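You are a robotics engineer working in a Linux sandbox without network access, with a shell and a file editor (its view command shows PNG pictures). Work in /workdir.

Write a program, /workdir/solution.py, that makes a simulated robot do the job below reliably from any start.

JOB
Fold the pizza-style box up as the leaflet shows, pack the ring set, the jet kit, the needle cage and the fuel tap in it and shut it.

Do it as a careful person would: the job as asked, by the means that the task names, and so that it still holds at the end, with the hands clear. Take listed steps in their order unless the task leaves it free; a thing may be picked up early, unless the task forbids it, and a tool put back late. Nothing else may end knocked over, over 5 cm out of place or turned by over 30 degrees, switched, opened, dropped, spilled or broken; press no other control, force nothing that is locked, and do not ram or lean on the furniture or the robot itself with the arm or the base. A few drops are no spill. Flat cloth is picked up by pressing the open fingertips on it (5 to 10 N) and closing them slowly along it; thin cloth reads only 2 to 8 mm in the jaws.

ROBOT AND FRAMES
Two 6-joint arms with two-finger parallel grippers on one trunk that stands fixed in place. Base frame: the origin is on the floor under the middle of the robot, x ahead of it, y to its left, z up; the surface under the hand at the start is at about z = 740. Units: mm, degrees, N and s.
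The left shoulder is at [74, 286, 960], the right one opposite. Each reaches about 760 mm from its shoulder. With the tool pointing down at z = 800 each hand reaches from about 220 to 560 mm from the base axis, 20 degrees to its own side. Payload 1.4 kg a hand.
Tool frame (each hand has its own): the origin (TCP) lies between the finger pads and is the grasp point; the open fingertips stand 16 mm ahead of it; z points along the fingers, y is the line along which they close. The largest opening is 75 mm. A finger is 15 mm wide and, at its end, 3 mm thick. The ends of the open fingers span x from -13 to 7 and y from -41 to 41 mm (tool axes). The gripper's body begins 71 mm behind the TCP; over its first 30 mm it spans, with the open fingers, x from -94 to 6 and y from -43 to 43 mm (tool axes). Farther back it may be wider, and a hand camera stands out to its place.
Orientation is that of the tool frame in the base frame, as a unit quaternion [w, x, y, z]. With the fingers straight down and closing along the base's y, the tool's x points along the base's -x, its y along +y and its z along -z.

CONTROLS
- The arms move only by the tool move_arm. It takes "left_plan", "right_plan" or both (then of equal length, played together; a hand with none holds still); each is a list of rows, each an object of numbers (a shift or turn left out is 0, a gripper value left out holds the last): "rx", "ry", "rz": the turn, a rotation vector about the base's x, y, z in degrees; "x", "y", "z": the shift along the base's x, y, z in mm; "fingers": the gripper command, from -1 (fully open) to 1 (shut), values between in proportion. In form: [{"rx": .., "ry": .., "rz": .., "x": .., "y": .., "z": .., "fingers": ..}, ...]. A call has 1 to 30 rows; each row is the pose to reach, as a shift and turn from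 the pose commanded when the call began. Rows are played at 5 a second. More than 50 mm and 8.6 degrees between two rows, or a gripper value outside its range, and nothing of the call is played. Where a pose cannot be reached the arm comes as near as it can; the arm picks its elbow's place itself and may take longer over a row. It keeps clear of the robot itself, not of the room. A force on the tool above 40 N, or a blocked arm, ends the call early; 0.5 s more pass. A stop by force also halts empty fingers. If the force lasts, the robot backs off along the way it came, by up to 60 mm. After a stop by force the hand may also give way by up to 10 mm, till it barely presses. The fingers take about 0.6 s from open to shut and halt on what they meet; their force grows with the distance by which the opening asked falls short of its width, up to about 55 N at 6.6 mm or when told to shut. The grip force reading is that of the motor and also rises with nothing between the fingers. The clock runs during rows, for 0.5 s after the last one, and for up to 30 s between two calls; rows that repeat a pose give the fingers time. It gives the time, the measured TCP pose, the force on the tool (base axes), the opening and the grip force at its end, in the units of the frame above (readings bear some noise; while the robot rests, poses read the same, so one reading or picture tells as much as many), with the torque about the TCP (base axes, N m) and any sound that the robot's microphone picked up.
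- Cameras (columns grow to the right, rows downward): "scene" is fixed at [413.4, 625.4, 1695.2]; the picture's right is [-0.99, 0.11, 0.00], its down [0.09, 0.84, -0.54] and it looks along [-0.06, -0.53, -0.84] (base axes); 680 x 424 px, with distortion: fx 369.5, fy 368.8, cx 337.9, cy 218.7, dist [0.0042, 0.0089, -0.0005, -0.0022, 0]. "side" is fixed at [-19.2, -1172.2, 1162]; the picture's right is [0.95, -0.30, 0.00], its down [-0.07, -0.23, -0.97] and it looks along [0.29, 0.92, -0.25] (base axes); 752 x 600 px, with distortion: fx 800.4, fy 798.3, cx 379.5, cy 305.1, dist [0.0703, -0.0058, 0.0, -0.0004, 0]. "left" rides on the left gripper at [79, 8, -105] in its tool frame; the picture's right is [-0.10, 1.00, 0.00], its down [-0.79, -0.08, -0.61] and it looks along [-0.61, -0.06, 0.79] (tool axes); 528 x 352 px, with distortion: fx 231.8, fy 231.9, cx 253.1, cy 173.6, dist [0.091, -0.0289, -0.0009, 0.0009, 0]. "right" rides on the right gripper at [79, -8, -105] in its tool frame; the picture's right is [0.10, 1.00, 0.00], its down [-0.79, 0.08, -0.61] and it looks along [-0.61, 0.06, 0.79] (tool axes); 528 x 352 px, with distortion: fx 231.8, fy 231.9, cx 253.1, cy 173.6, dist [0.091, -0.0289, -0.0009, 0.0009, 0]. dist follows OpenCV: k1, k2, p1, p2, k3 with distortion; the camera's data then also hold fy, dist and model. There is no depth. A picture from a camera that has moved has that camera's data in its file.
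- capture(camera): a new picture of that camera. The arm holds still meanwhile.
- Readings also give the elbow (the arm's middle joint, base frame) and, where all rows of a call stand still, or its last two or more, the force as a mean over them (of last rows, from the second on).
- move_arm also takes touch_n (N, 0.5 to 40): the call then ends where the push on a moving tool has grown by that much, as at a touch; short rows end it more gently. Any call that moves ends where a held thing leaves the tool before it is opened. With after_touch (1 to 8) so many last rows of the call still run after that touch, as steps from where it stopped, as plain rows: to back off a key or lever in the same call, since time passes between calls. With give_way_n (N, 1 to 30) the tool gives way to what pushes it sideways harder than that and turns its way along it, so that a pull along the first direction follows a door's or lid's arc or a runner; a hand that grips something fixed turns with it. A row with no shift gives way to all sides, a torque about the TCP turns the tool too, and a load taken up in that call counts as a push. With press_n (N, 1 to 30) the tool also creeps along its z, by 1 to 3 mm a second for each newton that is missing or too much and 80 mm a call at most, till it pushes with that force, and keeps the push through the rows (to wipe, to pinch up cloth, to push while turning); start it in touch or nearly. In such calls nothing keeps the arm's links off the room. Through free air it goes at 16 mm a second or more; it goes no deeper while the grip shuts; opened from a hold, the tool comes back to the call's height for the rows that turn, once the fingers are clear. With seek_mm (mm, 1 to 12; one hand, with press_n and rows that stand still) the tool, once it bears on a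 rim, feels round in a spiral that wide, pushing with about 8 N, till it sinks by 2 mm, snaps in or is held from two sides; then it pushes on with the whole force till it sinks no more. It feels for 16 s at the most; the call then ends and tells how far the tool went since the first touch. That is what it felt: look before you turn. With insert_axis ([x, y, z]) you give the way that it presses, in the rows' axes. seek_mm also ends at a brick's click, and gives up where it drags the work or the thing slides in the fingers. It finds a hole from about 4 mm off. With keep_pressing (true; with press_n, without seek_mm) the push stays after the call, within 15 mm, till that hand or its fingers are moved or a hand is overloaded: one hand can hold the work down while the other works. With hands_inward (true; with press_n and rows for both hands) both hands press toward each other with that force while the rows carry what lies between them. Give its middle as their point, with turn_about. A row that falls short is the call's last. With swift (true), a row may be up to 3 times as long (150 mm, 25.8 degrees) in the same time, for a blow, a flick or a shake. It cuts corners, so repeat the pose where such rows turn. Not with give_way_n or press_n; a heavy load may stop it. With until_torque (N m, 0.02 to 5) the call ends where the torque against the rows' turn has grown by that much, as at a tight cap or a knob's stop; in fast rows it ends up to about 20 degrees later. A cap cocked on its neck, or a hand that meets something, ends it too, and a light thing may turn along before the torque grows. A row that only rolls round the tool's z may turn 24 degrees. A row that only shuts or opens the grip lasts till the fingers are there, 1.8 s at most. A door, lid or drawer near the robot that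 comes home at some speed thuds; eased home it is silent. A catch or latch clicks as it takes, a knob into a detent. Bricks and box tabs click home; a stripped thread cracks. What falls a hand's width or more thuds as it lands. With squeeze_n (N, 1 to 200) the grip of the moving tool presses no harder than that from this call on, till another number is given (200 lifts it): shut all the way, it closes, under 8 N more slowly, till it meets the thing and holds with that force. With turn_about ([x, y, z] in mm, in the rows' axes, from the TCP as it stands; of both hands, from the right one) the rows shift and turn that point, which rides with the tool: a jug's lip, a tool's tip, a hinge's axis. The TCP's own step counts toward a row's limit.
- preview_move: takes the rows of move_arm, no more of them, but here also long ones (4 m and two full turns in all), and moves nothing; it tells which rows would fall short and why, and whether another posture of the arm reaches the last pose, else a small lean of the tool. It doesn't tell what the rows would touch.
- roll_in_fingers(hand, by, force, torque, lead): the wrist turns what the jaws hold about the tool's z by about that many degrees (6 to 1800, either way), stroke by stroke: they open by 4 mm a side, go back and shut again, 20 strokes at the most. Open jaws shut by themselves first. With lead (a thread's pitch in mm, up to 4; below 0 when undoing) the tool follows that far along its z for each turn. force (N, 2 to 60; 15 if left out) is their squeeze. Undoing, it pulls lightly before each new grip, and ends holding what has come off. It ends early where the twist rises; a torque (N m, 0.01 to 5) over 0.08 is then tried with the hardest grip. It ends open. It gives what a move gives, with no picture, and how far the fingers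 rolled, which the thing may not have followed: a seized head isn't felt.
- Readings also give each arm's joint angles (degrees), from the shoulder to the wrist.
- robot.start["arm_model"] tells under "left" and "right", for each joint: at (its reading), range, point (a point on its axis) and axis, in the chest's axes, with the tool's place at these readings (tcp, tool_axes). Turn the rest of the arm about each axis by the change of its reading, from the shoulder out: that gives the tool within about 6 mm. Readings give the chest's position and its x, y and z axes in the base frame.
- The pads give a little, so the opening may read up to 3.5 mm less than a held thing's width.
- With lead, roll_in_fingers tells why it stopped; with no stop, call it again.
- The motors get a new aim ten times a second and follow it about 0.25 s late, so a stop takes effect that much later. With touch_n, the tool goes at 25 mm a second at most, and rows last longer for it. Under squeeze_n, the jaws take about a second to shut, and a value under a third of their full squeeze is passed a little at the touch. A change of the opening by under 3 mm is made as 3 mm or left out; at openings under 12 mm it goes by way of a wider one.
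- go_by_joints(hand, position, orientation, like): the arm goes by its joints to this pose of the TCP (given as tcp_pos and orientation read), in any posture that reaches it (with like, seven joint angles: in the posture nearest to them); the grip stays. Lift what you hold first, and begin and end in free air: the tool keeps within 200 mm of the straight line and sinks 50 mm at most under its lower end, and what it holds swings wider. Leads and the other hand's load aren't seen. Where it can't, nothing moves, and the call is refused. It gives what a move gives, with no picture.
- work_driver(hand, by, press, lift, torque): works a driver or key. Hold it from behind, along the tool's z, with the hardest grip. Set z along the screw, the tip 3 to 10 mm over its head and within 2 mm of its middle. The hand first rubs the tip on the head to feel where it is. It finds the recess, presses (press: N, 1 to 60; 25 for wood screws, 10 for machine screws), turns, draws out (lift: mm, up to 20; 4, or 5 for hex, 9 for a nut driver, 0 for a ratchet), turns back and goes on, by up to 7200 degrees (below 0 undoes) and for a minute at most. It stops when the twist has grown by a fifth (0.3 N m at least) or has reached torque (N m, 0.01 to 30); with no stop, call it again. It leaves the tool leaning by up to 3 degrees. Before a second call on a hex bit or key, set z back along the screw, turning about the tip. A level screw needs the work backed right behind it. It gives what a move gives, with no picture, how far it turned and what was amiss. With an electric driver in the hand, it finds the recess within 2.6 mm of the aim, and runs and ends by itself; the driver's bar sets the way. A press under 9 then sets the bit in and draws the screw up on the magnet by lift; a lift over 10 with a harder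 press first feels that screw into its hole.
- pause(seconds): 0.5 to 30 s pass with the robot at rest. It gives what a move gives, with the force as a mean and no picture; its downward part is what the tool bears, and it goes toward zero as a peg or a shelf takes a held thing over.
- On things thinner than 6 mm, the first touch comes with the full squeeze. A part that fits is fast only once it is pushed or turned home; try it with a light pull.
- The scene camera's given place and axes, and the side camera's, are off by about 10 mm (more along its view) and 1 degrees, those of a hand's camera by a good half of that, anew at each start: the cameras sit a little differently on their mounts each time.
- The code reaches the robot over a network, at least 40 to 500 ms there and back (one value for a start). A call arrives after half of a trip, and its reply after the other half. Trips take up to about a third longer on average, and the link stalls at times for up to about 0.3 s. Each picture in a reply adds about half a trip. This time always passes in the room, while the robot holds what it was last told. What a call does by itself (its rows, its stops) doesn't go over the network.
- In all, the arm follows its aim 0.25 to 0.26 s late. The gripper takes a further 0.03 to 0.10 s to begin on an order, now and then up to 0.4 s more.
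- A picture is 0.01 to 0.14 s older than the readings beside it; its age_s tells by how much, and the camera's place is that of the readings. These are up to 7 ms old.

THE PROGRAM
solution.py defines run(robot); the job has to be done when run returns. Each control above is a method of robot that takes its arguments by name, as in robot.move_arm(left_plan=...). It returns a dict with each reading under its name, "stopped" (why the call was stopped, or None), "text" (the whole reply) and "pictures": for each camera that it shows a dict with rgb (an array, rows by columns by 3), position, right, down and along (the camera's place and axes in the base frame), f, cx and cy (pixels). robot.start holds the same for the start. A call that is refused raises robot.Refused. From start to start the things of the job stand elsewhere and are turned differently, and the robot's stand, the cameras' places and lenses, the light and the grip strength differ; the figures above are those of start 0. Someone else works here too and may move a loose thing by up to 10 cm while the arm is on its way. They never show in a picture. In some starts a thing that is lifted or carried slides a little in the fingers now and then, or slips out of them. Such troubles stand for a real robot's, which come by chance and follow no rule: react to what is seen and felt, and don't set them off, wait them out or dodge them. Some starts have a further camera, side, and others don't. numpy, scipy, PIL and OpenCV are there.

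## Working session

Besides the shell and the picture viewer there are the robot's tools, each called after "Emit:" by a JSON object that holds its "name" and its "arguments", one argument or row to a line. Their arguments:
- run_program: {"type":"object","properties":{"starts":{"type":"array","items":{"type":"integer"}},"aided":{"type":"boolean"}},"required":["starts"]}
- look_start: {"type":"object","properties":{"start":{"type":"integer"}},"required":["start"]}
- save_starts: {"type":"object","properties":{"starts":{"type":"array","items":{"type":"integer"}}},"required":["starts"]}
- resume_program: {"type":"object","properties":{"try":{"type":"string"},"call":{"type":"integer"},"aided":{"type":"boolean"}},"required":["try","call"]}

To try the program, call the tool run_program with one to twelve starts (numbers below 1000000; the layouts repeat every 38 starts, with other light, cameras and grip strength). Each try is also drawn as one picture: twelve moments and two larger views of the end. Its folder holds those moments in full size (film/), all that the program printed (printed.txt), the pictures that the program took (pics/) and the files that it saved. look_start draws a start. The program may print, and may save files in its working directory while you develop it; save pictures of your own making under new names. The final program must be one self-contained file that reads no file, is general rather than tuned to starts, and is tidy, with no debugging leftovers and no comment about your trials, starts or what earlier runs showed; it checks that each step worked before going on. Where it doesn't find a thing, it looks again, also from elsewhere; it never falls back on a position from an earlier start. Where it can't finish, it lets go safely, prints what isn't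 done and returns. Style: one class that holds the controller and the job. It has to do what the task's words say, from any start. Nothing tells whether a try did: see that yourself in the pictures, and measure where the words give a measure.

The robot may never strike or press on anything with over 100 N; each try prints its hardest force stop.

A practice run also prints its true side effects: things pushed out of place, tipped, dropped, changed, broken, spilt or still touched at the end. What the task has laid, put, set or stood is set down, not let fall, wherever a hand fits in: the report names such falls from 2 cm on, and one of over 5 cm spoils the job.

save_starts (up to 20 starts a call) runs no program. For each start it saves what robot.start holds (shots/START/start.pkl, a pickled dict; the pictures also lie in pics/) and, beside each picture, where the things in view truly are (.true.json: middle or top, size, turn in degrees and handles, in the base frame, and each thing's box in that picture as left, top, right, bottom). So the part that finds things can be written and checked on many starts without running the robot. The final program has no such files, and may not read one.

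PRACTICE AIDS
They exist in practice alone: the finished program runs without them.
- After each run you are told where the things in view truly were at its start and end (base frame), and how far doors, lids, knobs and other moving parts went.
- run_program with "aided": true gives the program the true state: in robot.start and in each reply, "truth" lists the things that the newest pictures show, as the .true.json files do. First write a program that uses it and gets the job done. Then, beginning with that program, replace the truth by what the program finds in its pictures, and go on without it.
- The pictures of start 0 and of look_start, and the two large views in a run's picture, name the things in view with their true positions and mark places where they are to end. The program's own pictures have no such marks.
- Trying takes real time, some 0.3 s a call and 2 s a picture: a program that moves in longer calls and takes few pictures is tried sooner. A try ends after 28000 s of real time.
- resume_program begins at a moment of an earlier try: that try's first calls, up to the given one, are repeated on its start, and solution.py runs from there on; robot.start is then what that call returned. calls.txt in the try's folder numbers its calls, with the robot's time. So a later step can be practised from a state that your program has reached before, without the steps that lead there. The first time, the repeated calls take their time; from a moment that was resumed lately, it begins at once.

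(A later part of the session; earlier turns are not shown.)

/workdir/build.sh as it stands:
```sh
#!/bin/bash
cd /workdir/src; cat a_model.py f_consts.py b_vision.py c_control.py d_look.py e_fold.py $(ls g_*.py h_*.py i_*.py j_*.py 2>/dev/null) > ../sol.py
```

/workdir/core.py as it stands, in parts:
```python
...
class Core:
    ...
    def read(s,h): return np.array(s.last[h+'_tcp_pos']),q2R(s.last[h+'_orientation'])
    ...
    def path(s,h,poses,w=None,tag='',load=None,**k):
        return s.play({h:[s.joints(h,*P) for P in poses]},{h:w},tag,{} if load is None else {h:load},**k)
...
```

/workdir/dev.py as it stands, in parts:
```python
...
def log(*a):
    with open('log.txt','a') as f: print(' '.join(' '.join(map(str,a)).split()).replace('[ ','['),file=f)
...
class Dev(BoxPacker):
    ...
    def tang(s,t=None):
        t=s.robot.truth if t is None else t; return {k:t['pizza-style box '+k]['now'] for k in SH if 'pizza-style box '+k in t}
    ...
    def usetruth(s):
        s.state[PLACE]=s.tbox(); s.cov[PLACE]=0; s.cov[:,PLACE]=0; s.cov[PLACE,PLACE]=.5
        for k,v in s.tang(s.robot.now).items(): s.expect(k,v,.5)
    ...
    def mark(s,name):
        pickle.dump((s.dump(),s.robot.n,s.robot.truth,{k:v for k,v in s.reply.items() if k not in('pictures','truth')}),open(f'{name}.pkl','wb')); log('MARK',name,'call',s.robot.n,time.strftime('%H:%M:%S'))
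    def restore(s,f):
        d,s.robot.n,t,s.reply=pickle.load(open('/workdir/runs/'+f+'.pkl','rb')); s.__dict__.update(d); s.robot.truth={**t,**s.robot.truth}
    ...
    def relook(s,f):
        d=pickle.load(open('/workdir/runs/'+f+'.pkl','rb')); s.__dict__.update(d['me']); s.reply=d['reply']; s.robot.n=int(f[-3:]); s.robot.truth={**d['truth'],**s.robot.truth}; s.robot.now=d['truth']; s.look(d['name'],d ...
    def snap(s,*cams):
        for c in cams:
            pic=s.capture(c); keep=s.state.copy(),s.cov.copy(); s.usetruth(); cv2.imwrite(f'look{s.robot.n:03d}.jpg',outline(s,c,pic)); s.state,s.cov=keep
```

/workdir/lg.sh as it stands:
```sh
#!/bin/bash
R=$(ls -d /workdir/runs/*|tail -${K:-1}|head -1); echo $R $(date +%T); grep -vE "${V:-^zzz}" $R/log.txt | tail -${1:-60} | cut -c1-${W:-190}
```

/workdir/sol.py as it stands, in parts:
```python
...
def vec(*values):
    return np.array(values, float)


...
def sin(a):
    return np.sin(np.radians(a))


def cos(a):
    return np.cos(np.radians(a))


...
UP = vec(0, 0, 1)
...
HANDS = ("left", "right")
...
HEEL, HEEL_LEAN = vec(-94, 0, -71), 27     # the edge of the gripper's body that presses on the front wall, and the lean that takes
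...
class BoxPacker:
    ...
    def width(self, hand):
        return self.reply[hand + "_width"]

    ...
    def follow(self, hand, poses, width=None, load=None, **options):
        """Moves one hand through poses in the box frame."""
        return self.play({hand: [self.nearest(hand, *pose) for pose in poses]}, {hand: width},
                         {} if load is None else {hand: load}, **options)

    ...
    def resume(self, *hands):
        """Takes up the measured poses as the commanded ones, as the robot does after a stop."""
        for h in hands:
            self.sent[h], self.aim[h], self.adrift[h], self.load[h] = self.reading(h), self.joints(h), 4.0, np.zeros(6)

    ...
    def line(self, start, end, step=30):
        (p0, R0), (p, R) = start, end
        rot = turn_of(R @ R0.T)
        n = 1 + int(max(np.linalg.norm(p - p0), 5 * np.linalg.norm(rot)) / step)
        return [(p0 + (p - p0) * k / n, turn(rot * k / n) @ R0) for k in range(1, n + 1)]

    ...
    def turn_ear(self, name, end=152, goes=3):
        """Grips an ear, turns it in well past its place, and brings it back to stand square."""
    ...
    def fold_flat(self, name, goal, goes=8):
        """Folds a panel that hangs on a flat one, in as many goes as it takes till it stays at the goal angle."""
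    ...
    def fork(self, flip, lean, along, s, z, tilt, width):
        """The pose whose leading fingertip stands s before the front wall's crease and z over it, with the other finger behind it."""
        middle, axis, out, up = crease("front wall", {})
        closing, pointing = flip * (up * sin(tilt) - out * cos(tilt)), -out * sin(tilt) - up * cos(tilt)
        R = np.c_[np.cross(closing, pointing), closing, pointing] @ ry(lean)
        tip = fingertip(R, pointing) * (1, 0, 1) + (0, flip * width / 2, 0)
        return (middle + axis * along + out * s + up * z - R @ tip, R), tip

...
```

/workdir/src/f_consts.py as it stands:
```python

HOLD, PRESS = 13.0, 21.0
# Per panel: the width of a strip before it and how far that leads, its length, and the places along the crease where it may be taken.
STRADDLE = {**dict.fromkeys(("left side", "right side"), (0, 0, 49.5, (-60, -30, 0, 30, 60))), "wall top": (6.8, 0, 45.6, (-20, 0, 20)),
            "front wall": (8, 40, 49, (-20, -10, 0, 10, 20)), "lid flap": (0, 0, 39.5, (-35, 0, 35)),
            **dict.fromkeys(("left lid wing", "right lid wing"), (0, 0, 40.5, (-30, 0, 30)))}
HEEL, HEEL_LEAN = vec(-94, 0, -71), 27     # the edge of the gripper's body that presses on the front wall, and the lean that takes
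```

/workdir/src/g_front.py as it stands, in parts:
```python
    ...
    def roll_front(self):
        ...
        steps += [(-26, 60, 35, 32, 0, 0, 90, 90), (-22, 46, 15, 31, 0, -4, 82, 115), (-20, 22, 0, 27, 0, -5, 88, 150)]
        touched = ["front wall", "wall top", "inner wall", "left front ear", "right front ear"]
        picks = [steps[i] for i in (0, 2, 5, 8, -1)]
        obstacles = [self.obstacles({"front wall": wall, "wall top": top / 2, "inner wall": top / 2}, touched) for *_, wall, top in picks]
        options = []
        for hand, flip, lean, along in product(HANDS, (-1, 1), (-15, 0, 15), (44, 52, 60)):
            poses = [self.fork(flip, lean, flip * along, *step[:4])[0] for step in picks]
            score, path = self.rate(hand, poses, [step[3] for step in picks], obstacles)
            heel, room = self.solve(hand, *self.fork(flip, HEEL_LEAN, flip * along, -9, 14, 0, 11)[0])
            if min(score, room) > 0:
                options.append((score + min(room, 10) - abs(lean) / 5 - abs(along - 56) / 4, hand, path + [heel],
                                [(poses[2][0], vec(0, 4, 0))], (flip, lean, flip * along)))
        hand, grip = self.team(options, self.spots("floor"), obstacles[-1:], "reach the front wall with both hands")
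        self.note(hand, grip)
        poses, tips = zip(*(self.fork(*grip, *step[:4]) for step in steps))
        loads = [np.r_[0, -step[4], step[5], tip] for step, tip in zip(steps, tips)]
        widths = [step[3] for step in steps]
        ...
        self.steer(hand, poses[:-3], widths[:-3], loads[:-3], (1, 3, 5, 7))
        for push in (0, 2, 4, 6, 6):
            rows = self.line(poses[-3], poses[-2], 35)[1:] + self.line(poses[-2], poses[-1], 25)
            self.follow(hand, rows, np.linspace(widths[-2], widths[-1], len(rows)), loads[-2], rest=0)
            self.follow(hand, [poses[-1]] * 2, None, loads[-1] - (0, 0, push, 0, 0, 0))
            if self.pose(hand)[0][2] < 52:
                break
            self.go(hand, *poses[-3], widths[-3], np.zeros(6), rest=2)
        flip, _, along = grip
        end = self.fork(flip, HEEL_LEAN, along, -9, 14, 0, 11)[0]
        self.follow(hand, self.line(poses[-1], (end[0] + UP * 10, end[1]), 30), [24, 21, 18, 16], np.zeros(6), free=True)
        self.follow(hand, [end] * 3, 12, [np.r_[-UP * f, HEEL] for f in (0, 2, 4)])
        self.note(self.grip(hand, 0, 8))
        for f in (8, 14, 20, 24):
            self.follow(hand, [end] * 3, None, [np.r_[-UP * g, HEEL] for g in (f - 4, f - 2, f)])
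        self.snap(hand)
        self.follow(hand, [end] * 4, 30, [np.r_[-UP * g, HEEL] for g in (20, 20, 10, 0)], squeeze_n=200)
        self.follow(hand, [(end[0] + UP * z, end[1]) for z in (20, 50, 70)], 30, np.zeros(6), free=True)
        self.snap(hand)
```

Emit:
{"name": "resume_program", "arguments": {
  "try": "049_start7",
  "call": 159,
  "aided": true
}}

```text
start 7: the program ran to its end; ended at 419 s after 12 calls; force stops 0; side effects: none; picture: runs/050_start7/film.png
truly, at the start (base frame, mm): pizza-style box middle [380.0, 66.0, 741.0], turned 10.0 degrees; ring set middle [274.0, -379.0, 749.0], turned 7.0 degrees; pizza-style box inside top [379.0, 67.0, 743.0], turned 10.0 degrees; jet kit middle [302.0, -273.0, 750.0], turned 102.0 degrees; needle cage middle [389.0, -245.0, 750.0], turned -100.0 degrees; fuel tap middle [463.0, -367.0, 750.0], turned -101.0 degrees; pizza-style box left side middle [270.0, 47.0, 741.0], turned to 0.0 degrees (shut 90.0, open 0.0); pizza-style box left front ear middle [289.0, -69.0, 741.0], turned to -0.0 degrees (shut 90.0, open 0.0); pizza-style box front wall middle [399.0, -49.0, 741.0], turned to -0.0 degrees (shut 90.0, open 0.0); pizza-style box wall top middle [403.0, -77.0, 741.0], turned to -0.0 degrees (shut 90.0, open 0.0); pizza-style box inner wall middle [408.0, -104.0, 741.0], turned to 0.0 degrees (shut 90.0, open 0.0); pizza-style box left back ear middle [251.0, 161.0, 741.0], turned to 0.0 degrees (shut 90.0, open 0.0); pizza-style box back wall middle [360.0, 180.0, 741.0], turned to -0.0 degrees (shut 90.0, open 0.0); pizza-style box right side middle [489.0, 84.0, 741.0], turned to 0.0 degrees (shut 90.0, open 0.0); pizza-style box right front ear middle [508.0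, -32.0, 741.0], turned to -0.0 degrees (shut 90.0, open 0.0); pizza-style box right back ear middle [470.0, 198.0, 741.0], turned to 0.0 degrees (shut 90.0, open 0.0)
truly, at the end (base frame, mm): pizza-style box middle [405.0, -20.0, 742.0], turned 11.0 degrees; ring set middle [274.0, -379.0, 749.0], turned 7.0 degrees; pizza-style box inside top [404.0, -18.0, 743.0], turned 11.0 degrees; jet kit middle [302.0, -273.0, 750.0], turned 102.0 degrees; needle cage middle [389.0, -246.0, 750.0], turned -99.0 degrees; fuel tap middle [463.0, -367.0, 750.0], turned -101.0 degrees; pizza-style box back wall middle [383.0, 94.0, 742.0], turned to -0.0 degrees (shut 90.0, open 0.0); pizza-style box left front ear middle [360.0, -120.0, 771.0], turned to 86.1 degrees (shut 90.0, open 0.0); pizza-style box inner wall middle [423.0, -117.0, 796.0], turned to 65.5 degrees (shut 90.0, open 0.0); pizza-style box right back ear middle [474.0, 111.0, 765.0], turned to -3.2 degrees (shut 90.0, open 0.0); pizza-style box left back ear middle [294.0, 77.0, 766.0], turned to 0.4 degrees (shut 90.0, open 0.0); pizza-style box wall top middle [428.0, -139.0, 784.0], turned to 41.1 degrees (shut 90.0, open 0.0); pizza-style box front wall middle [425.0, -125.0, 761.0], turned to 52.7 degrees (shut 90.0, open 0.0); pizza-style box lid middle [362.0, 203.0, 741.0], turned to 0.0 degrees (shut 90.0, open 0.0); pizza-style box left side middle [315.0, -37.0, 766.0], turned to 79.4 degrees (shut 90.0, open 0.0); pizza-style box right front ear middle [482.0, -96.0, 770.0], turned to 87.5 degrees (shut 90.0, open 0.0)
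truly, parts that move: pizza-style box left side turns from 90 (shut) to 0 (open) degrees: 0 at the start, 0 to 89.3 on the way, 79.4 at the end; pizza-style box left front ear turns from 90 (shut) to 0 (open) degrees: -0 at the start, -0 to 120.1 on the way, 86.1 at the end; pizza-style box front wall turns from 90 (shut) to 0 (open) degrees: -0 at the start, -0 to 91.6 on the way, 52.7 at the end; pizza-style box wall top turns from 90 (shut) to 0 (open) degrees: -0 at the start, -0 to 74.7 on the way, 41.1 at the end; pizza-style box inner wall turns from 90 (shut) to 0 (open) degrees: 0 at the start, 0 to 112.7 on the way, 65.5 at the end; pizza-style box left back ear turns from 90 (shut) to 0 (open) degrees: 0 at the start, 0 to 0.4 on the way, 0.4 at the end; pizza-style box back wall turns from 90 (shut) to 0 (open) degrees: -0 at the start, -0.1 to -0 on the way, -0 at the end; pizza-style box right side turns from 90 (shut) to 0 (open) degrees: 0 at the start, 0 to 0 on the way, 0 at the end
```

```bash
cd /workdir && W=230 ./lg.sh 40
```

```text
/workdir/runs/050_start7 10:13:56
start 10:12:41
145 look right 117/212 d [0.7 1.2 -1.3] boxerr [-0. 0. -0.6] | 406 -13 12 LS=88 LFE=90 FW=89 WT=56 IW=111
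160 404s run r:[-60 -86 36] e[-2.2 2.2 -2 ] a[0 0 -1] F[3 3 2] w15/1 D9 | 404 -15 11
161 405s run r:[-60 -86 36] e[-2.7 1.8 -2.4] a[0 1 -1] F[-7 -1 11] w15/2 D30 | 404 -15 11
162 407s run r:[-61 -87 35] e[-3.2 1.6 -3.7] a[0 1 -1] F[1 2 12] w15/2 D37 | 404 -15 11 WT=58
163 408s run r:[-61 -87 32] e[-3.7 1.3 -6.5] a[0 1 0] F[-5 1 19] w15/2 D57 | 404 -15 11 WT=71 IW=100
164 410s run r:[-63 -87 30] e[-5.6 0.7 -8.3] a[0 1 0] F[-1 1 23] w15/2 D70 | 404 -15 11 WT=75 IW=96
166 412s run r:[-63 -88 30] e[-5.6 0.3 -8.4] a[0 2 0] F[-3 1 23] w14/22 D69 | 404 -15 11 IW=97
167 414s run r:[-63 -89 30] e[-5.8 -0.8 -8.2] a[0 1 1] F[0 2 25] w10/16 D69 | 405 -14 10 WT=70 IW=109
169 416s run r:[-56 -89 41] e[1.5 -0.8 2.4] a[0 0 -1] F[0 1 -1] w30/0 D12 | 407 -16 11 WT=62 IW=97
170 418s run r:[-60 -88 109] e[1.9 0.1 1.1] a[0 -1 0] F[0 -1 -4] w30/0 D13 | 405 -20 11 LS=79 LFE=86 RFE=88 FW=53 WT=41 IW=66
MARK front call 171 10:13:28
```

```bash
cd /workdir && cat > solution.py <<'E'
import sys; sys.path.insert(0,'/workdir')
from dev import *
def run(robot):
    s=Dev(robot); s.relook('049_start7/look145'); s.reply=robot.start; s.robot.n=159; s.resume(*HANDS); s.usetruth()
    hand='right'; HEEL=vec(-94,0,-62)
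    def fine():
        t=s.tang(); a,b,c=t['front wall'],t['wall top'],t['inner wall']
        log('   ',a,b,c,t['left side'],'tab',49*vec(cos(a),sin(a))+6.8*vec(cos(a+b),sin(a+b))+48.4*vec(cos(a+b+c),sin(a+b+c))+(0,1.5),s.width(hand))
    end=s.fork(1,24,60,-11,16,0,15)[0]
    s.follow(hand,[end]*6,15,[np.r_[-UP*f,HEEL] for f in (0,4,10,15,20,24)]); fine()
    s.follow(hand,[end]*3,None,np.r_[-UP*28,HEEL]); fine()
    s.follow(hand,[end]*3,8); fine()
    for tilt in (-3,-6,-9):
        s.follow(hand,[s.fork(1,24,60,-9,16,tilt,10)[0]]*2); fine()
    s.follow(hand,[s.fork(1,24,60,-9,16,-3,10)[0]]*4,4); fine()
    s.snap(hand)
    s.follow(hand,[end]*4,11); fine()
    s.follow(hand,[end]*4,30,[np.r_[-UP*g,HEEL] for g in (20,20,10,0)],squeeze_n=200); fine()
    p,R=s.fork(1,10,60,-11,20,0,15)[0]
    s.follow(hand,[(p+UP*z,R) for z in (20,50,70)],30,np.zeros(6),free=True)
    s.snap(hand); s.mark('front')
E
```

```text
(no output)
```

Emit:
{"name": "resume_program", "arguments": {
  "try": "049_start7",
  "call": 159,
  "aided": true
}}

```text
start 7: the program ran to its end; ended at 421 s after 12 calls; force stops 0; side effects: none; picture: runs/051_start7/film.png
truly, at the start (base frame, mm): pizza-style box middle [380.0, 66.0, 741.0], turned 10.0 degrees; ring set middle [274.0, -379.0, 749.0], turned 7.0 degrees; pizza-style box inside top [379.0, 67.0, 743.0], turned 10.0 degrees; jet kit middle [302.0, -273.0, 750.0], turned 102.0 degrees; needle cage middle [389.0, -245.0, 750.0], turned -100.0 degrees; fuel tap middle [463.0, -367.0, 750.0], turned -101.0 degrees; pizza-style box left side middle [270.0, 47.0, 741.0], turned to 0.0 degrees (shut 90.0, open 0.0); pizza-style box left front ear middle [289.0, -69.0, 741.0], turned to -0.0 degrees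 (shut 90.0, open 0.0); pizza-style box front wall middle [399.0, -49.0, 741.0], turned to -0.0 degrees (shut 90.0, open 0.0); pizza-style box wall top middle [403.0, -77.0, 741.0], turned to -0.0 degrees (shut 90.0, open 0.0); pizza-style box inner wall middle [408.0, -104.0, 741.0], turned to 0.0 degrees (shut 90.0, open 0.0); pizza-style box left back ear middle [251.0, 161.0, 741.0], turned to 0.0 degrees (shut 90.0, open 0.0); pizza-style box back wall middle [360.0, 180.0, 741.0], turned to -0.0 degrees (shut 90.0, open 0.0); pizza-style box right side middle [489.0, 84.0, 741.0], turned to 0.0 degrees (shut 90.0, open 0.0); pizza-style box right front ear middle [508.0, -32.0, 741.0], turned to -0.0 degrees (shut 90.0, open 0.0); pizza-style box right back ear middle [470.0, 198.0, 741.0], turned to 0.0 degrees (shut 90.0, open 0.0)
truly, at the end (base frame, mm): pizza-style box middle [405.0, -13.0, 742.0], turned 11.0 degrees; ring set middle [274.0, -379.0, 749.0], turned 7.0 degrees; pizza-style box inside top [405.0, -11.0, 743.0], turned 11.0 degrees; jet kit middle [302.0, -273.0, 750.0], turned 102.0 degrees; needle cage middle [389.0, -246.0, 750.0], turned -99.0 degrees; fuel tap middle [463.0, -367.0, 750.0], turned -101.0 degrees; pizza-style box back wall middle [384.0, 102.0, 742.0], turned to -0.1 degrees (shut 90.0, open 0.0); pizza-style box left front ear middle [365.0, -110.0, 766.0], turned to 89.6 degrees (shut 90.0, open 0.0); pizza-style box wall top middle [422.0, -100.0, 791.0], turned to 90.5 degrees (shut 90.0, open 0.0); pizza-style box left back ear middle [299.0, 85.0, 766.0], turned to 0.2 degrees (shut 90.0, open 0.0); pizza-style box right back ear middle [471.0, 117.0, 766.0], turned to -3.2 degrees (shut 90.0, open 0.0); pizza-style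 box front wall middle [422.0, -103.0, 766.0], turned to 89.4 degrees (shut 90.0, open 0.0); pizza-style box inner wall middle [421.0, -96.0, 766.0], turned to 88.6 degrees (shut 90.0, open 0.0); pizza-style box lid middle [364.0, 211.0, 741.0], turned to 0.1 degrees (shut 90.0, open 0.0); pizza-style box left side middle [320.0, -29.0, 766.0], turned to 89.3 degrees (shut 90.0, open 0.0); pizza-style box right side middle [491.0, 3.0, 766.0], turned to 89.3 degrees (shut 90.0, open 0.0)
truly, parts that move: pizza-style box left side turns from 90 (shut) to 0 (open) degrees: 0 at the start, 0 to 89.3 on the way, 89.3 at the end; pizza-style box left front ear turns from 90 (shut) to 0 (open) degrees: -0 at the start, -0 to 91 on the way, 89.6 at the end; pizza-style box front wall turns from 90 (shut) to 0 (open) degrees: -0 at the start, -0 to 90.6 on the way, 89.4 at the end; pizza-style box wall top turns from 90 (shut) to 0 (open) degrees: -0 at the start, -0 to 90.5 on the way, 90.5 at the end; pizza-style box inner wall turns from 90 (shut) to 0 (open) degrees: 0 at the start, 0 to 111.4 on the way, 88.6 at the end; pizza-style box left back ear turns from 90 (shut) to 0 (open) degrees: 0 at the start, 0 to 0.2 on the way, 0.2 at the end; pizza-style box back wall turns from 90 (shut) to 0 (open) degrees: -0 at the start, -1.4 to -0 on the way, -0.1 at the end; pizza-style box right side turns from 90 (shut) to 0 (open) degrees: 0 at the start, 0 to 89.3 on the way, 89.3 at the end
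```

```bash
cd /workdir && W=230 ./lg.sh 40
```

```text
/workdir/runs/051_start7 10:16:59
start 10:15:42
145 look right 117/212 d [0.7 1.2 -1.3] boxerr [-0. 0. -0.6] | 406 -13 12 LS=88 RS=88 LFE=90 FW=89 WT=56 IW=111
160 404s run r:[-62 -86 27] e[-4.4 1.8 -6.8] a[0 1 0] F[6 4 27] w16/3 D79 | 405 -14 11 WT=75 IW=95
89.0 75.2 95.1 88.3 tab [-14.7 4.8] 15.6
161 406s run r:[-64 -87 24] e[-6.7 1 -10.2] a[0 1 0] F[-4 0 28] w16/4 D81 | 405 -14 11
89.0 75.3 94.9 88.3 tab [-14.8 4.8] 15.6
162 408s run r:[-64 -88 24] e[-6.5 0.4 -10 ] a[0 1 1] F[2 3 28] w12/28 D81 | 405 -13 11 WT=71 IW=104
89.4 70.8 103.7 88.2 tab [-11. 4.7] 12.2
163 409s run r:[-64 -86 25] e[-6.5 0.5 -9.9] a[0 1 0] F[-6 -1 28] w12/28 D81 | 406 -13 11 LFE=91 WT=69 IW=106
90.5 69.0 105.9 88.2 tab [-10.7 4.6] 11.9
164 411s run r:[-64 -86 26] e[-6.5 0 -8.8] a[1 2 0] F[-7 -4 30] w12/28 D82 | 406 -13 11
90.6 68.9 107.0 88.2 tab [-9.8 4.6] 11.9
165 412s run r:[-64 -86 26] e[-6.3 -1 -8.6] a[2 2 0] F[-7 -4 29] w12/27 D82 | 406 -13 11 t1 IW=108
90.6 69.0 108.2 88.3 tab [-8.7 4.5] 11.9
166 414s run r:[-64 -87 24] e[-6 -0.5 -10.5] a[1 1 1] F[13 5 29] w9/34 D87 | 406 -13 11 WT=72
90.2 71.7 108.5 88.4 tab [-6.3 4.2] 9.2
168 416s run r:[-64 -88 21] e[-6.7 0.5 -13.3] a[-1 1 1] F[1 2 31] w11/1 D85 | 405 -13 11 LS=89 RS=89 LFE=90 WT=90 IW=89 ['heard: click, click']
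89.5 90.5 89.2 89.2 tab [-7. 2.1] 11.2
169 418s run r:[-59 -91 35] e[-1.6 -2.6 1 ] a[0 1 -1] F[-1 0 -3] w30/0 D17 | 405 -13 11
89.4 90.5 88.6 89.3 tab [-7.6 2.1] 30.3
170 420s run r:[-60 -88 108] e[1.1 0 -0.1] a[0 -1 0] F[0 -1 -4] w30/0 D13 | 405 -13 11
MARK front call 171 10:16:31
```

```bash
cd /workdir
python3 - <<'E'
s=open('src/g_front.py').read()
a=s.index("        flip, _, along = grip")
s=s[:a]+'''        flip, _, along = grip
        end = self.fork(flip, HEEL_LEAN, along, -9, 16, -2, 10)[0]
        self.follow(hand, self.line(poses[-1], (end[0] + UP * 10, end[1]), 30), [24, 21, 18, 16], np.zeros(6), free=True)
        self.follow(hand, [end] * 3, 5, np.zeros(6))
        for force in (22, 26, 28, 28):
            self.follow(hand, [end] * 6, [5, 5, 5, 5, 11], [np.r_[-UP * min(f, force), HEEL] for f in (12, 18, 24, 28)])
            if "click" in self.reply["text"]:
                break
        self.follow(hand, [end] * 4, 30, [np.r_[-UP * f, HEEL] for f in (20, 15, 7, 0)])
        self.follow(hand, [(poses[-1][0] + UP * z, poses[-1][1]) for z in (30, 55, 70)], 30, np.zeros(6), free=True)
        self.snap(hand)
'''
s=s.replace("-9, 14, 0, 11)[0])","-9, 16, 0, 10)[0])")
open('src/g_front.py','w').write(s)
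s=open('src/f_consts.py').read().replace("vec(-94, 0, -71), 27 ","vec(-94, 0, -62), 24 ")
open('src/f_consts.py','w').write(s)
E
./build.sh; cat > solution.py <<'E'
import sys; sys.path.insert(0,'/workdir')
from dev import *
def run(robot):
    s=Dev(robot); s.restore('051_start7/front'); s.usetruth()
    for n in ('left back ear','right back ear'):
        try: s.turn_ear(n)
        except Unfinished as e: log('FAIL',e)
    s.mark('back')
    for n,g in (('left lid wing',86),('right lid wing',86),('lid flap',80)):
        try: s.fold_flat(n,g,6)
        except Unfinished as e: log('FAIL',e)
    s.mark('wings')
E
```

```text
(no output)
```

Emit:
{"name": "resume_program", "arguments": {
  "try": "051_start7",
  "call": 171,
  "aided": true
}}

```text
start 7: the program ran to its end; ended at 657 s after 149 calls; force stops 4, the hardest at 43 N; side effects: po box lid is still touched; po box flap is still touched; picture: runs/052_start7/film.png
truly, at the start (base frame, mm): pizza-style box middle [380.0, 66.0, 741.0], turned 10.0 degrees; ring set middle [274.0, -379.0, 749.0], turned 7.0 degrees; pizza-style box inside top [379.0, 67.0, 743.0], turned 10.0 degrees; jet kit middle [302.0, -273.0, 750.0], turned 102.0 degrees; needle cage middle [389.0, -245.0, 750.0], turned -100.0 degrees; fuel tap middle [463.0, -367.0, 750.0], turned -101.0 degrees; pizza-style box left side middle [270.0, 47.0, 741.0], turned to 0.0 degrees (shut 90.0, open 0.0); pizza-style box left front ear middle [289.0, -69.0, 741.0], turned to -0.0 degrees (shut 90.0, open 0.0); pizza-style box front wall middle [399.0, -49.0, 741.0], turned to -0.0 degrees (shut 90.0, open 0.0); pizza-style box wall top middle [403.0, -77.0, 741.0], turned to -0.0 degrees (shut 90.0,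 open 0.0); pizza-style box inner wall middle [408.0, -104.0, 741.0], turned to 0.0 degrees (shut 90.0, open 0.0); pizza-style box left back ear middle [251.0, 161.0, 741.0], turned to 0.0 degrees (shut 90.0, open 0.0); pizza-style box back wall middle [360.0, 180.0, 741.0], turned to -0.0 degrees (shut 90.0, open 0.0); pizza-style box right side middle [489.0, 84.0, 741.0], turned to 0.0 degrees (shut 90.0, open 0.0); pizza-style box right front ear middle [508.0, -32.0, 741.0], turned to -0.0 degrees (shut 90.0, open 0.0); pizza-style box right back ear middle [470.0, 198.0, 741.0], turned to 0.0 degrees (shut 90.0, open 0.0)
truly, at the end (base frame, mm): pizza-style box middle [427.0, -50.0, 742.0], turned 8.0 degrees; ring set middle [274.0, -379.0, 749.0], turned 7.0 degrees; jet kit middle [302.0, -273.0, 750.0], turned 102.0 degrees; needle cage middle [389.0, -246.0, 750.0], turned -99.0 degrees; fuel tap middle [463.0, -367.0, 750.0], turned -101.0 degrees; pizza-style box lid flap middle [379.0, 277.0, 753.0], turned to 34.7 degrees (shut 90.0, open 0.0); pizza-style box lid middle [394.0, 175.0, 741.0], turned to -0.0 degrees (shut 90.0, open 0.0); pizza-style box left lid wing middle [293.0, 163.0, 742.0], turned to 0.4 degrees (shut 90.0, open 0.0); pizza-style box right lid wing middle [493.0, 193.0, 742.0], turned to 0.6 degrees (shut 90.0, open 0.0); pizza-style box left back ear middle [355.0, 34.0, 766.0], turned to 78.8 degrees (shut 90.0, open 0.0); pizza-style box back wall middle [410.0, 65.0, 741.0], turned to -0.0 degrees (shut 90.0, open 0.0); pizza-style box right back ear middle [472.0, 52.0, 766.0], turned to 78.0 degrees (shut 90.0, open 0.0); pizza-style box left side middle [341.0, -63.0, 766.0], turned to 90.4 degrees (shut 90.0, open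 0.0); pizza-style box right side middle [513.0, -37.0, 766.0], turned to 89.2 degrees (shut 90.0, open 0.0); leaflet middle [681.0, 207.0, 873.0], turned -97.0 degrees; pizza-style box wall top middle [440.0, -138.0, 791.0], turned to 90.3 degrees (shut 90.0, open 0.0)
truly, parts that move: pizza-style box left side turns from 90 (shut) to 0 (open) degrees: 0 at the start, 0 to 90.6 on the way, 90.4 at the end; pizza-style box left front ear turns from 90 (shut) to 0 (open) degrees: -0 at the start, -0 to 91 on the way, 89.6 at the end; pizza-style box front wall turns from 90 (shut) to 0 (open) degrees: -0 at the start, -0 to 90.6 on the way, 89.4 at the end; pizza-style box wall top turns from 90 (shut) to 0 (open) degrees: -0 at the start, -0 to 90.5 on the way, 90.3 at the end; pizza-style box inner wall turns from 90 (shut) to 0 (open) degrees: 0 at the start, 0 to 111.4 on the way, 88.8 at the end; pizza-style box left back ear turns from 90 (shut) to 0 (open) degrees: 0 at the start, 0 to 150.9 on the way, 78.8 at the end; pizza-style box back wall turns from 90 (shut) to 0 (open) degrees: -0 at the start, -3.2 to 2.2 on the way, -0 at the end; pizza-style box right side turns from 90 (shut) to 0 (open) degrees: 0 at the start, 0 to 89.3 on the way, 89.2 at the end
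```

```bash
cd /workdir && V="strokes" W=170 ./lg.sh 120
```

```text
/workdir/runs/052_start7 10:29:37
219 513s travel r:[-53 232 67] e[-1.4 0.8 -0.8] a[0 0 0] F[1 0 -3] w0/39 D0 | 410 -12 11 ['right hand out of reach, approached as far as the arm can: row 1 (row 1: the ar
220 514s travel l:[-10 132 137] e[0.8 0.7 0.5] a[0 0 0] F[3 -2 -1] w60/0 D0 | 410 -12 11 ['left hand out of reach, approached as far as the arm can: row 1 (row 1: the arm
221 look left 95/171 d [-1.4 -0.2 -0.1] boxerr [1.1 0.4 0. ] | 410 -12 11
222 516s fold_flat l:[-13 130 137] e[-0.6 -0.9 0.5] a[0 0 0] F[4 -2 -1] w75/0 D0 | 410 -12 11 ['left hand out of reach, approached as far as the arm can: row 1 (row 1: th
223 517s fold_flat l:[-13 130 138] e[-0.6 -0.9 0.5] a[0 0 0] F[3 -3 0] w66/0 D0 | 410 -12 11 ['left hand out of reach, approached as far as the arm can: row 1 (row 1: the
224 519s fold_flat l:[-13 130 137] e[-0.8 -0.7 -0.5] a[0 0 0] F[3 -3 -2] w69/0 D0 | 410 -12 11 ['left hand out of reach, approached as far as the arm can: row 1 (row 1: t
225 look left 92/170 d [0.4 0.5 0. ] boxerr [-0.6 -0.5 -0.2] | 410 -12 11
choose reach the left lid wing 26 17.3 left 1 0 0 40
226 520s travel r:[-53 233 68] e[-1.4 0.8 -0.8] a[0 0 0] F[0 1 -3] w0/39 D0 | 410 -12 11 ['right hand out of reach, approached as far as the arm can: row 1 (row 1: the ar
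227 522s travel l:[-11 132 138] e[0.8 0.7 0.5] a[0 0 0] F[3 -3 -2] w69/0 D0 | 410 -12 11 ['left hand out of reach, approached as far as the arm can: row 1 (row 1: the arm
228 look left 100/170 d [-1.1 0. -0.1] boxerr [0.9 0.3 0. ] | 410 -12 11
229 524s fold_flat l:[-13 130 138] e[-0.6 -0.9 0.5] a[0 0 0] F[3 -2 -1] w75/0 D0 | 410 -12 11 ['left hand out of reach, approached as far as the arm can: row 1 (row 1: th
230 525s fold_flat l:[-13 130 138] e[-0.6 -0.9 0.5] a[0 0 0] F[3 -3 -1] w57/0 D0 | 410 -12 11 ['left hand out of reach, approached as far as the arm can: row 1 (row 1: th
231 527s fold_flat l:[-14 130 137] e[-0.8 -0.7 -0.5] a[0 0 0] F[4 -2 -1] w60/0 D0 | 410 -12 11 ['left hand out of reach, approached as far as the arm can: row 1 (row 1: t
232 look left 92/169 d [0.7 0.7 0. ] boxerr [-0.7 -0.7 -0.1] | 410 -12 11
choose reach the left lid wing 26 17.3 left 1 0 0 40
233 529s travel r:[-52 233 69] e[-1.4 0.8 -0.8] a[0 0 0] F[0 1 -2] w0/39 D0 | 410 -12 11 ['right hand out of reach, approached as far as the arm can: row 1 (row 1: the ar
234 530s travel l:[-11 133 138] e[0.8 0.7 0.5] a[0 0 0] F[3 -2 -2] w60/0 D0 | 410 -12 11 ['left hand out of reach, approached as far as the arm can: row 1 (row 1: the arm
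235 look left 97/169 d [-1. -0.2 -0.2] boxerr [1. 0.4 0.1] | 410 -12 11
236 532s fold_flat l:[-14 130 138] e[-0.6 -0.9 0.5] a[0 0 0] F[2 -2 0] w75/0 D0 | 410 -12 11 ['left hand out of reach, approached as far as the arm can: row 1 (row 1: the
237 533s fold_flat l:[-14 130 138] e[-0.6 -0.9 0.5] a[0 0 0] F[3 -2 -1] w66/0 D0 | 410 -12 11 ['left hand out of reach, approached as far as the arm can: row 1 (row 1: th
238 534s fold_flat l:[-14 130 137] e[-0.8 -0.7 -0.5] a[0 0 0] F[4 -4 -1] w69/0 D0 | 410 -12 11 ['left hand out of reach, approached as far as the arm can: row 1 (row 1: t
239 look left 96/169 d [0.5 0.3 0.2] boxerr [-0.6 -0.5 -0.2] | 410 -12 11
FAIL fold the left lid wing
choose reach the right lid wing 31 17.3 left -1 0 0 40
240 536s travel r:[-52 233 71] e[-1.4 0.8 -0.8] a[0 0 0] F[0 0 -2] w0/39 D0 | 410 -12 11 ['right hand out of reach, approached as far as the arm can: row 1 (row 1: the ar
241 540s travel l:[91 238 36] e[0 1.2 2.6] a[0 0 0] F[1 -1 1] w75/0 D12 | 410 -12 11
242 look left 62/99 d [-1.1 -0.9 2.1] boxerr [-0.1 0.1 -0.2] | 410 -12 11
243 542s fold_flat l:[88 241 30] e[0.1 1.2 -0.5] a[0 0 0] F[-7 2 2] w75/0 D0 | 410 -12 11 ['left hand out of reach, approached as far as the arm can: row 1 (row 1: the ar
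244 543s fold_flat l:[91 240 31] e[0.6 1 0.5] a[0 0 0] F[-4 2 2] w57/0 D0 | 410 -12 11 ['left hand out of reach, approached as far as the arm can: row 1 (row 1: the arm w
245 545s fold_flat l:[92 240 30] e[0.1 1.2 -0.5] a[0 0 0] F[-8 3 2] w60/0 D0 | 410 -12 11 ['left hand out of reach, approached as far as the arm can: row 1 (row 1: the ar
246 look left 55/89 d [-1.1 -2.1 0.9] boxerr [0.2 1.1 -0.1] | 410 -12 11
choose reach the right lid wing 31 21.1 left -1 0 0 40
247 547s travel r:[-53 232 71] e[-1.4 0.8 -0.8] a[0 0 0] F[1 1 -2] w0/39 D0 | 410 -12 11 ['right hand out of reach, approached as far as the arm can: row 1 (row 1: the ar
248 548s travel l:[94 237 32] e[2.8 -0.6 -0.5] a[-1 0 0] F[-3 1 -2] w75/0 D16 | 410 -12 11
249 look left 61/100 d [0.1 0.9 0.1] boxerr [-0.1 -0.3 -0.1] | 410 -12 11
250 550s fold_flat l:[95 239 32] e[0.1 1.2 -0.5] a[0 0 0] F[-3 2 0] w75/0 D0 | 410 -12 11 ['left hand out of reach, approached as far as the arm can: row 1 (row 1: the ar
251 551s fold_flat l:[95 238 33] e[0.6 1 0.5] a[0 0 0] F[-5 2 1] w66/0 D0 | 410 -12 11 ['left hand out of reach, approached as far as the arm can: row 1 (row 1: the arm w
252 552s fold_flat l:[94 238 32] e[0.1 1.2 -0.5] a[0 0 0] F[-3 1 2] w69/0 D0 | 410 -12 11 ['left hand out of reach, approached as far as the arm can: row 1 (row 1: the ar
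253 look left 61/97 d [-0.3 -0.2 0.1] boxerr [-0.1 0.1 -0.1] | 410 -12 11
choose reach the right lid wing 30 21.1 left -1 0 0 40
254 555s travel r:[-52 234 72] e[-1.4 0.8 -0.8] a[0 0 0] F[1 2 -2] w0/39 D0 | 410 -12 11 ['right hand out of reach, approached as far as the arm can: row 1 (row 1: the ar
255 556s travel l:[94 238 32] e[0.1 1.2 -0.5] a[0 0 0] F[-5 2 2] w75/0 D0 | 410 -12 11 ['left hand out of reach, approached as far as the arm can: row 1 (row 1: the arm w
256 look left 59/96 d [0.1 -0.3 -0. ] boxerr [0. 0.2 0. ] | 410 -12 11
257 557s fold_flat l:[95 238 32] e[0.2 1.2 -0.5] a[0 0 0] F[-4 2 1] w75/0 D0 | 410 -12 11 ['left hand out of reach, approached as far as the arm can: row 1 (row 1: the ar
258 558s fold_flat l:[95 238 33] e[0.6 1 0.5] a[0 0 0] F[-4 1 1] w60/0 D0 | 410 -12 11 ['left hand out of reach, approached as far as the arm can: row 1 (row 1: the arm w
259 560s fold_flat l:[95 238 32] e[0.2 1.2 -0.5] a[0 0 0] F[-1 2 1] w63/0 D0 | 410 -12 11 ['left hand out of reach, approached as far as the arm can: row 1 (row 1: the ar
260 look left 60/98 d [-0.2 0. -0. ] boxerr [-0. 0. -0.] | 410 -12 11
choose reach the right lid wing 30 21.1 left -1 0 0 40
261 562s travel r:[-52 234 73] e[-1.4 0.8 -0.8] a[0 0 0] F[0 1 -2] w0/39 D0 | 410 -12 11 ['right hand out of reach, approached as far as the arm can: row 1 (row 1: the ar
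262 562s travel l:[94 238 32] e[0.2 1.2 -0.5] a[0 0 0] F[-5 2 1] w75/0 D0 | 410 -12 11 ['left hand out of reach, approached as far as the arm can: row 1 (row 1: the arm w
263 look left 60/94 d [0.3 -0.1 0. ] boxerr [-0.1 0. 0. ] | 410 -12 11
264 564s fold_flat l:[94 237 32] e[0.2 1.2 -0.5] a[0 0 0] F[-5 3 1] w75/0 D0 | 410 -12 11 ['left hand out of reach, approached as far as the arm can: row 1 (row 1: the ar
265 566s fold_flat l:[95 237 33] e[0.6 1 0.5] a[0 0 0] F[-4 2 1] w57/0 D0 | 410 -12 11 ['left hand out of reach, approached as far as the arm can: row 1 (row 1: the arm w
266 567s fold_flat l:[95 237 32] e[0.2 1.2 -0.5] a[0 0 0] F[-1 1 1] w60/0 D0 | 410 -12 11 ['left hand out of reach, approached as far as the arm can: row 1 (row 1: the ar
267 look left 56/93 d [-0.2 0.2 0. ] boxerr [-0.1 -0.1 -0. ] | 410 -12 11
choose reach the right lid wing 30 21.1 left -1 0 0 40
268 569s travel r:[-51 234 74] e[-1.4 0.8 -0.8] a[0 0 0] F[0 1 -2] w0/39 D0 | 410 -12 11 ['right hand out of reach, approached as far as the arm can: row 1 (row 1: the ar
269 570s travel l:[90 238 33] e[-1.4 0.8 0.1] a[0 0 0] F[3 0 -2] w75/0 D9 | 410 -12 11
270 look left 59/96 d [0.5 0.2 -0.2] boxerr [-0.1 -0.1 0. ] | 410 -12 11
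271 572s fold_flat l:[91 238 33] e[0.2 1.2 -0.5] a[0 0 0] F[0 1 1] w75/0 D0 | 410 -12 11 ['left hand out of reach, approached as far as the arm can: row 1 (row 1: the arm
272 573s fold_flat l:[91 238 34] e[0.6 1 0.5] a[0 0 0] F[-3 1 2] w57/0 D0 | 410 -12 11 ['left hand out of reach, approached as far as the arm can: row 1 (row 1: the arm w
273 575s fold_flat l:[90 238 33] e[0.2 1.2 -0.5] a[0 0 0] F[-1 0 2] w60/0 D0 | 410 -12 11 ['left hand out of reach, approached as far as the arm can: row 1 (row 1: the ar
274 look left 54/90 d [-0.1 0.1 0. ] boxerr [-0.1 -0. -0. ] | 410 -12 11
choose reach the right lid wing 30 21.1 left -1 0 0 40
275 577s travel r:[-51 234 74] e[-1.4 0.8 -0.8] a[0 0 0] F[1 2 -1] w0/39 D0 | 410 -12 11 ['right hand out of reach, approached as far as the arm can: row 1 (row 1: the ar
276 578s travel l:[92 237 32] e[0.4 -0.2 -1.3] a[0 0 -1] F[6 -3 -1] w75/0 D10 | 410 -12 11
277 look left 58/97 d [-0.5 0.8 -0.1] boxerr [0. -0.2 -0.1] | 410 -12 11
278 580s fold_flat l:[94 238 32] e[0.1 1.2 -0.5] a[0 0 0] F[-2 1 1] w75/0 D0 | 410 -12 11 ['left hand out of reach, approached as far as the arm can: row 1 (row 1: the ar
279 581s fold_flat l:[94 239 32] e[0.6 1 0.5] a[0 0 0] F[-2 1 2] w57/0 D0 | 410 -12 11 ['left hand out of reach, approached as far as the arm can: row 1 (row 1: the arm w
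280 582s fold_flat l:[94 239 31] e[0.1 1.2 -0.5] a[0 0 0] F[-4 2 1] w60/0 D0 | 410 -12 11 ['left hand out of reach, approached as far as the arm can: row 1 (row 1: the ar
281 look left 55/92 d [-1. -1.2 -0. ] boxerr [0.4 0.6 0. ] | 410 -12 11
FAIL fold the right lid wing
choose reach the lid flap 15 17.3 left -1 0 0 40
282 585s travel r:[-51 234 75] e[-1.4 0.8 -0.8] a[0 0 0] F[1 1 0] w0/39 D0 | 410 -12 11 ['right hand out of reach, approached as far as the arm can: row 1 (row 1: the arm
283 589s travel l:[0 318 26] e[-1.1 -3.3 -6.5] a[0 0 1] F[0 -1 3] w75/0 D8 | 410 -12 11
284 look left 58/94 d [1.9 0.7 0.4] boxerr [0. -0.1 0.3] | 410 -12 11
285 594s fold_flat l:[1 323 17] e[0.2 2.8 -2.9] a[1 0 0] F[-6 1 20] w67/10 D25 | 410 -10 11
286 597s fold_flat l:[3 302 27] e[0.5 0.7 0.4] a[0 0 0] F[-2 7 22] w45/0 D0 | 410 -6 11 FL=5 ['left hand out of reach, approached as far as the arm can: row 12 (row 12: t
287 598s fold_flat l:[3 303 27] e[-0.4 -0.7 -0.4] a[0 0 0] F[2 0 23] w48/0 D0 | 410 -4 11 ['left hand out of reach, approached as far as the arm can: row 1 (row 1: the ar
288 look left 28/52 d [-1.2 2.5 0.7] boxerr [0. -0.1 0.1] | 410 -4 11
choose reach the lid flap 15 18.4 left -1 0 0 40
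289 600s travel r:[-48 193 91] e[-1.3 0.9 -0.7] a[0 0 0] F[-1 -8 6] w0/39 D0 | 410 -4 11 ['right hand out of reach, approached as far as the arm can: row 1 (row 1: the ar
290 602s travel l:[-8 322 16] e[-8.3 0.8 -16 ] a[1 2 9] F[1 1 25] w75/0 D6 | 411 -4 11
291 look left 54/87 d [0.1 -0.1 2.4] boxerr [0.1 -0.1 -0.2] | 411 -4 11
292 606s fold_flat l:[-14 325 20] e[0.4 0.8 0.4] a[0 0 0] F[-1 0 6] w75/0 D0 | 411 -4 11 ['stopped in row 11 (left hand): the force on the tool passed its limit at 43 N (
293 609s fold_flat l:[-13 313 31] e[0.4 0.7 0.4] a[0 0 0] F[-3 1 28] w53/7 D0 | 409 -1 11 FL=51 ['left hand out of reach, approached as far as the arm can: row 11 (row 11
294 611s fold_flat l:[1 307 20] e[-0.1 -6.3 -38.5] a[-2 -1 5] F[0 2 8] w75/1 D7 | 421 -24 10 FL=22
295 look left 54/73 d [-3.7 0.3 0. ] boxerr [0.1 -0. -0.4] | 421 -24 10
choose reach the lid flap 16 20.5 left -1 0 0 40
296 616s fold_flat l:[17 311 20] e[16 -6.3 0.4] a[0 -3 0] F[-5 1 28] w65/6 D41 | 422 -35 9 FL=-0
297 618s fold_flat l:[16 296 23] e[0.5 0.8 0.4] a[0 0 0] F[-3 2 30] w37/0 D0 | 422 -34 9 FL=9 ['left hand out of reach, approached as far as the arm can: row 6 (row 6: th
298 620s fold_flat l:[13 298 20] e[-0.5 -0.8 -0.4] a[0 0 0] F[-1 -1 32] w39/0 D0 | 422 -34 9 ['left hand out of reach, approached as far as the arm can: row 1 (row 1: the
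299 look left 37/62 d [2.4 -3.1 2. ] boxerr [-0. 0.2 0. ] | 422 -34 9
choose reach the lid flap 16 19.9 left -1 0 0 40
300 622s travel r:[-43 223 96] e[-1.3 0.9 -0.7] a[0 0 0] F[6 10 -1] w0/39 D0 | 422 -34 9 ['right hand out of reach, approached as far as the arm can: row 2 (row 2: the ar
301 624s travel l:[-11 328 18] e[-11.7 7.6 -15.8] a[0 3 3] F[-4 4 31] w74/0 D8 | 422 -34 9
302 look left 55/95 d [-4.7 1.4 0.5] boxerr [0.2 -0.3 -0.6] | 422 -34 9
303 628s fold_flat l:[-11 332 23] e[0.4 0.8 0.4] a[0 0 0] F[-1 1 6] w75/0 D0 | 422 -34 9 ['stopped in row 10 (left hand): the force on the tool passed its limit at 43 N (
304 631s fold_flat l:[-11 318 32] e[0.4 0.8 0.4] a[0 0 0] F[-1 1 27] w44/6 D0 | 422 -33 9 FL=36 ['left hand out of reach, approached as far as the arm can: row 10 (row 10
305 632s fold_flat l:[-12 321 32] e[-0.4 -0.8 -0.4] a[0 0 0] F[-1 2 26] w46/0 D0 | 422 -33 9 FL=15 ['left hand out of reach, approached as far as the arm can: row 1 (row 
306 look left 44/58 d [-3.7 1.2 -0.3] boxerr [0.1 -0. -0.3] | 422 -33 9
choose reach the lid flap 16 18.6 left -1 0 0 40
307 634s travel r:[-46 220 96] e[-1.3 0.9 -0.7] a[0 0 0] F[0 1 0] w0/40 D0 | 422 -33 9 ['right hand out of reach, approached as far as the arm can: row 1 (row 1: the arm 
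308 638s travel l:[-2 303 21] e[-3 -17 -12.9] a[-5 2 6] F[-5 1 36] w75/0 D8 | 428 -54 8
309 look left 62/80 d [3.1 -1.6 1.2] boxerr [-0.1 0.1 0.3] | 428 -54 8
310 641s fold_flat l:[-8 322 24] e[0.5 0.8 0.4] a[0 0 0] F[-1 0 5] w75/0 D0 | 428 -54 8 ['stopped in row 10 (left hand): the force on the tool passed its limit at 42 N (t
311 644s fold_flat l:[-7 311 31] e[0.5 0.8 0.4] a[0 0 0] F[-4 5 30] w59/10 D0 | 427 -51 8 FL=51 ['left hand out of reach, approached as far as the arm can: row 10 (row 10
312 645s fold_flat l:[-8 311 31] e[-0.5 -0.8 -0.4] a[0 0 0] F[-2 5 31] w62/0 D0 | 427 -51 8 FL=44 ['left hand out of reach, approached as far as the arm can: row 1 (row 1
313 look left 35/49 d [1.6 0.9 -0.7] boxerr [-0.1 -0.1 0.2] | 427 -51 8
choose reach the lid flap 14 19.8 left -1 0 0 40
314 647s travel r:[-50 226 98] e[-1.3 0.9 -0.7] a[0 0 0] F[-1 -2 3] w0/40 D0 | 427 -51 8 ['right hand out of reach, approached as far as the arm can: row 1 (row 1: the ar
315 649s travel l:[-11 319 20] e[-11.6 8.7 -15.7] a[1 2 3] F[-5 8 32] w74/0 D8 | 427 -51 8 FL=21
316 look left 54/69 d [1.6 1.5 0.8] boxerr [0.1 -0.2 0.2] | 427 -51 8
317 652s fold_flat l:[-6 324 24] e[0.5 0.8 0.4] a[0 0 0] F[-1 2 6] w75/0 D0 | 427 -51 8 ['stopped in row 9 (left hand): the force on the tool passed its limit at 41 N (th
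318 655s fold_flat l:[-7 312 31] e[0.5 0.8 0.4] a[0 0 0] F[-2 2 31] w57/9 D0 | 427 -50 8 FL=53 ['left hand out of reach, approached as far as the arm can: row 7 (row 7: t
319 656s fold_flat l:[-8 314 31] e[-0.5 -0.8 -0.4] a[0 0 0] F[-2 2 30] w60/0 D0 | 427 -50 8 FL=35 ['left hand out of reach, approached as far as the arm can: row 1 (row 1
320 look left 36/50 d [0.8 -0.9 -0.5] boxerr [-0. 0.1 0.1] | 427 -50 8
FAIL fold the lid flap
MARK wings call 320 10:28:27
```

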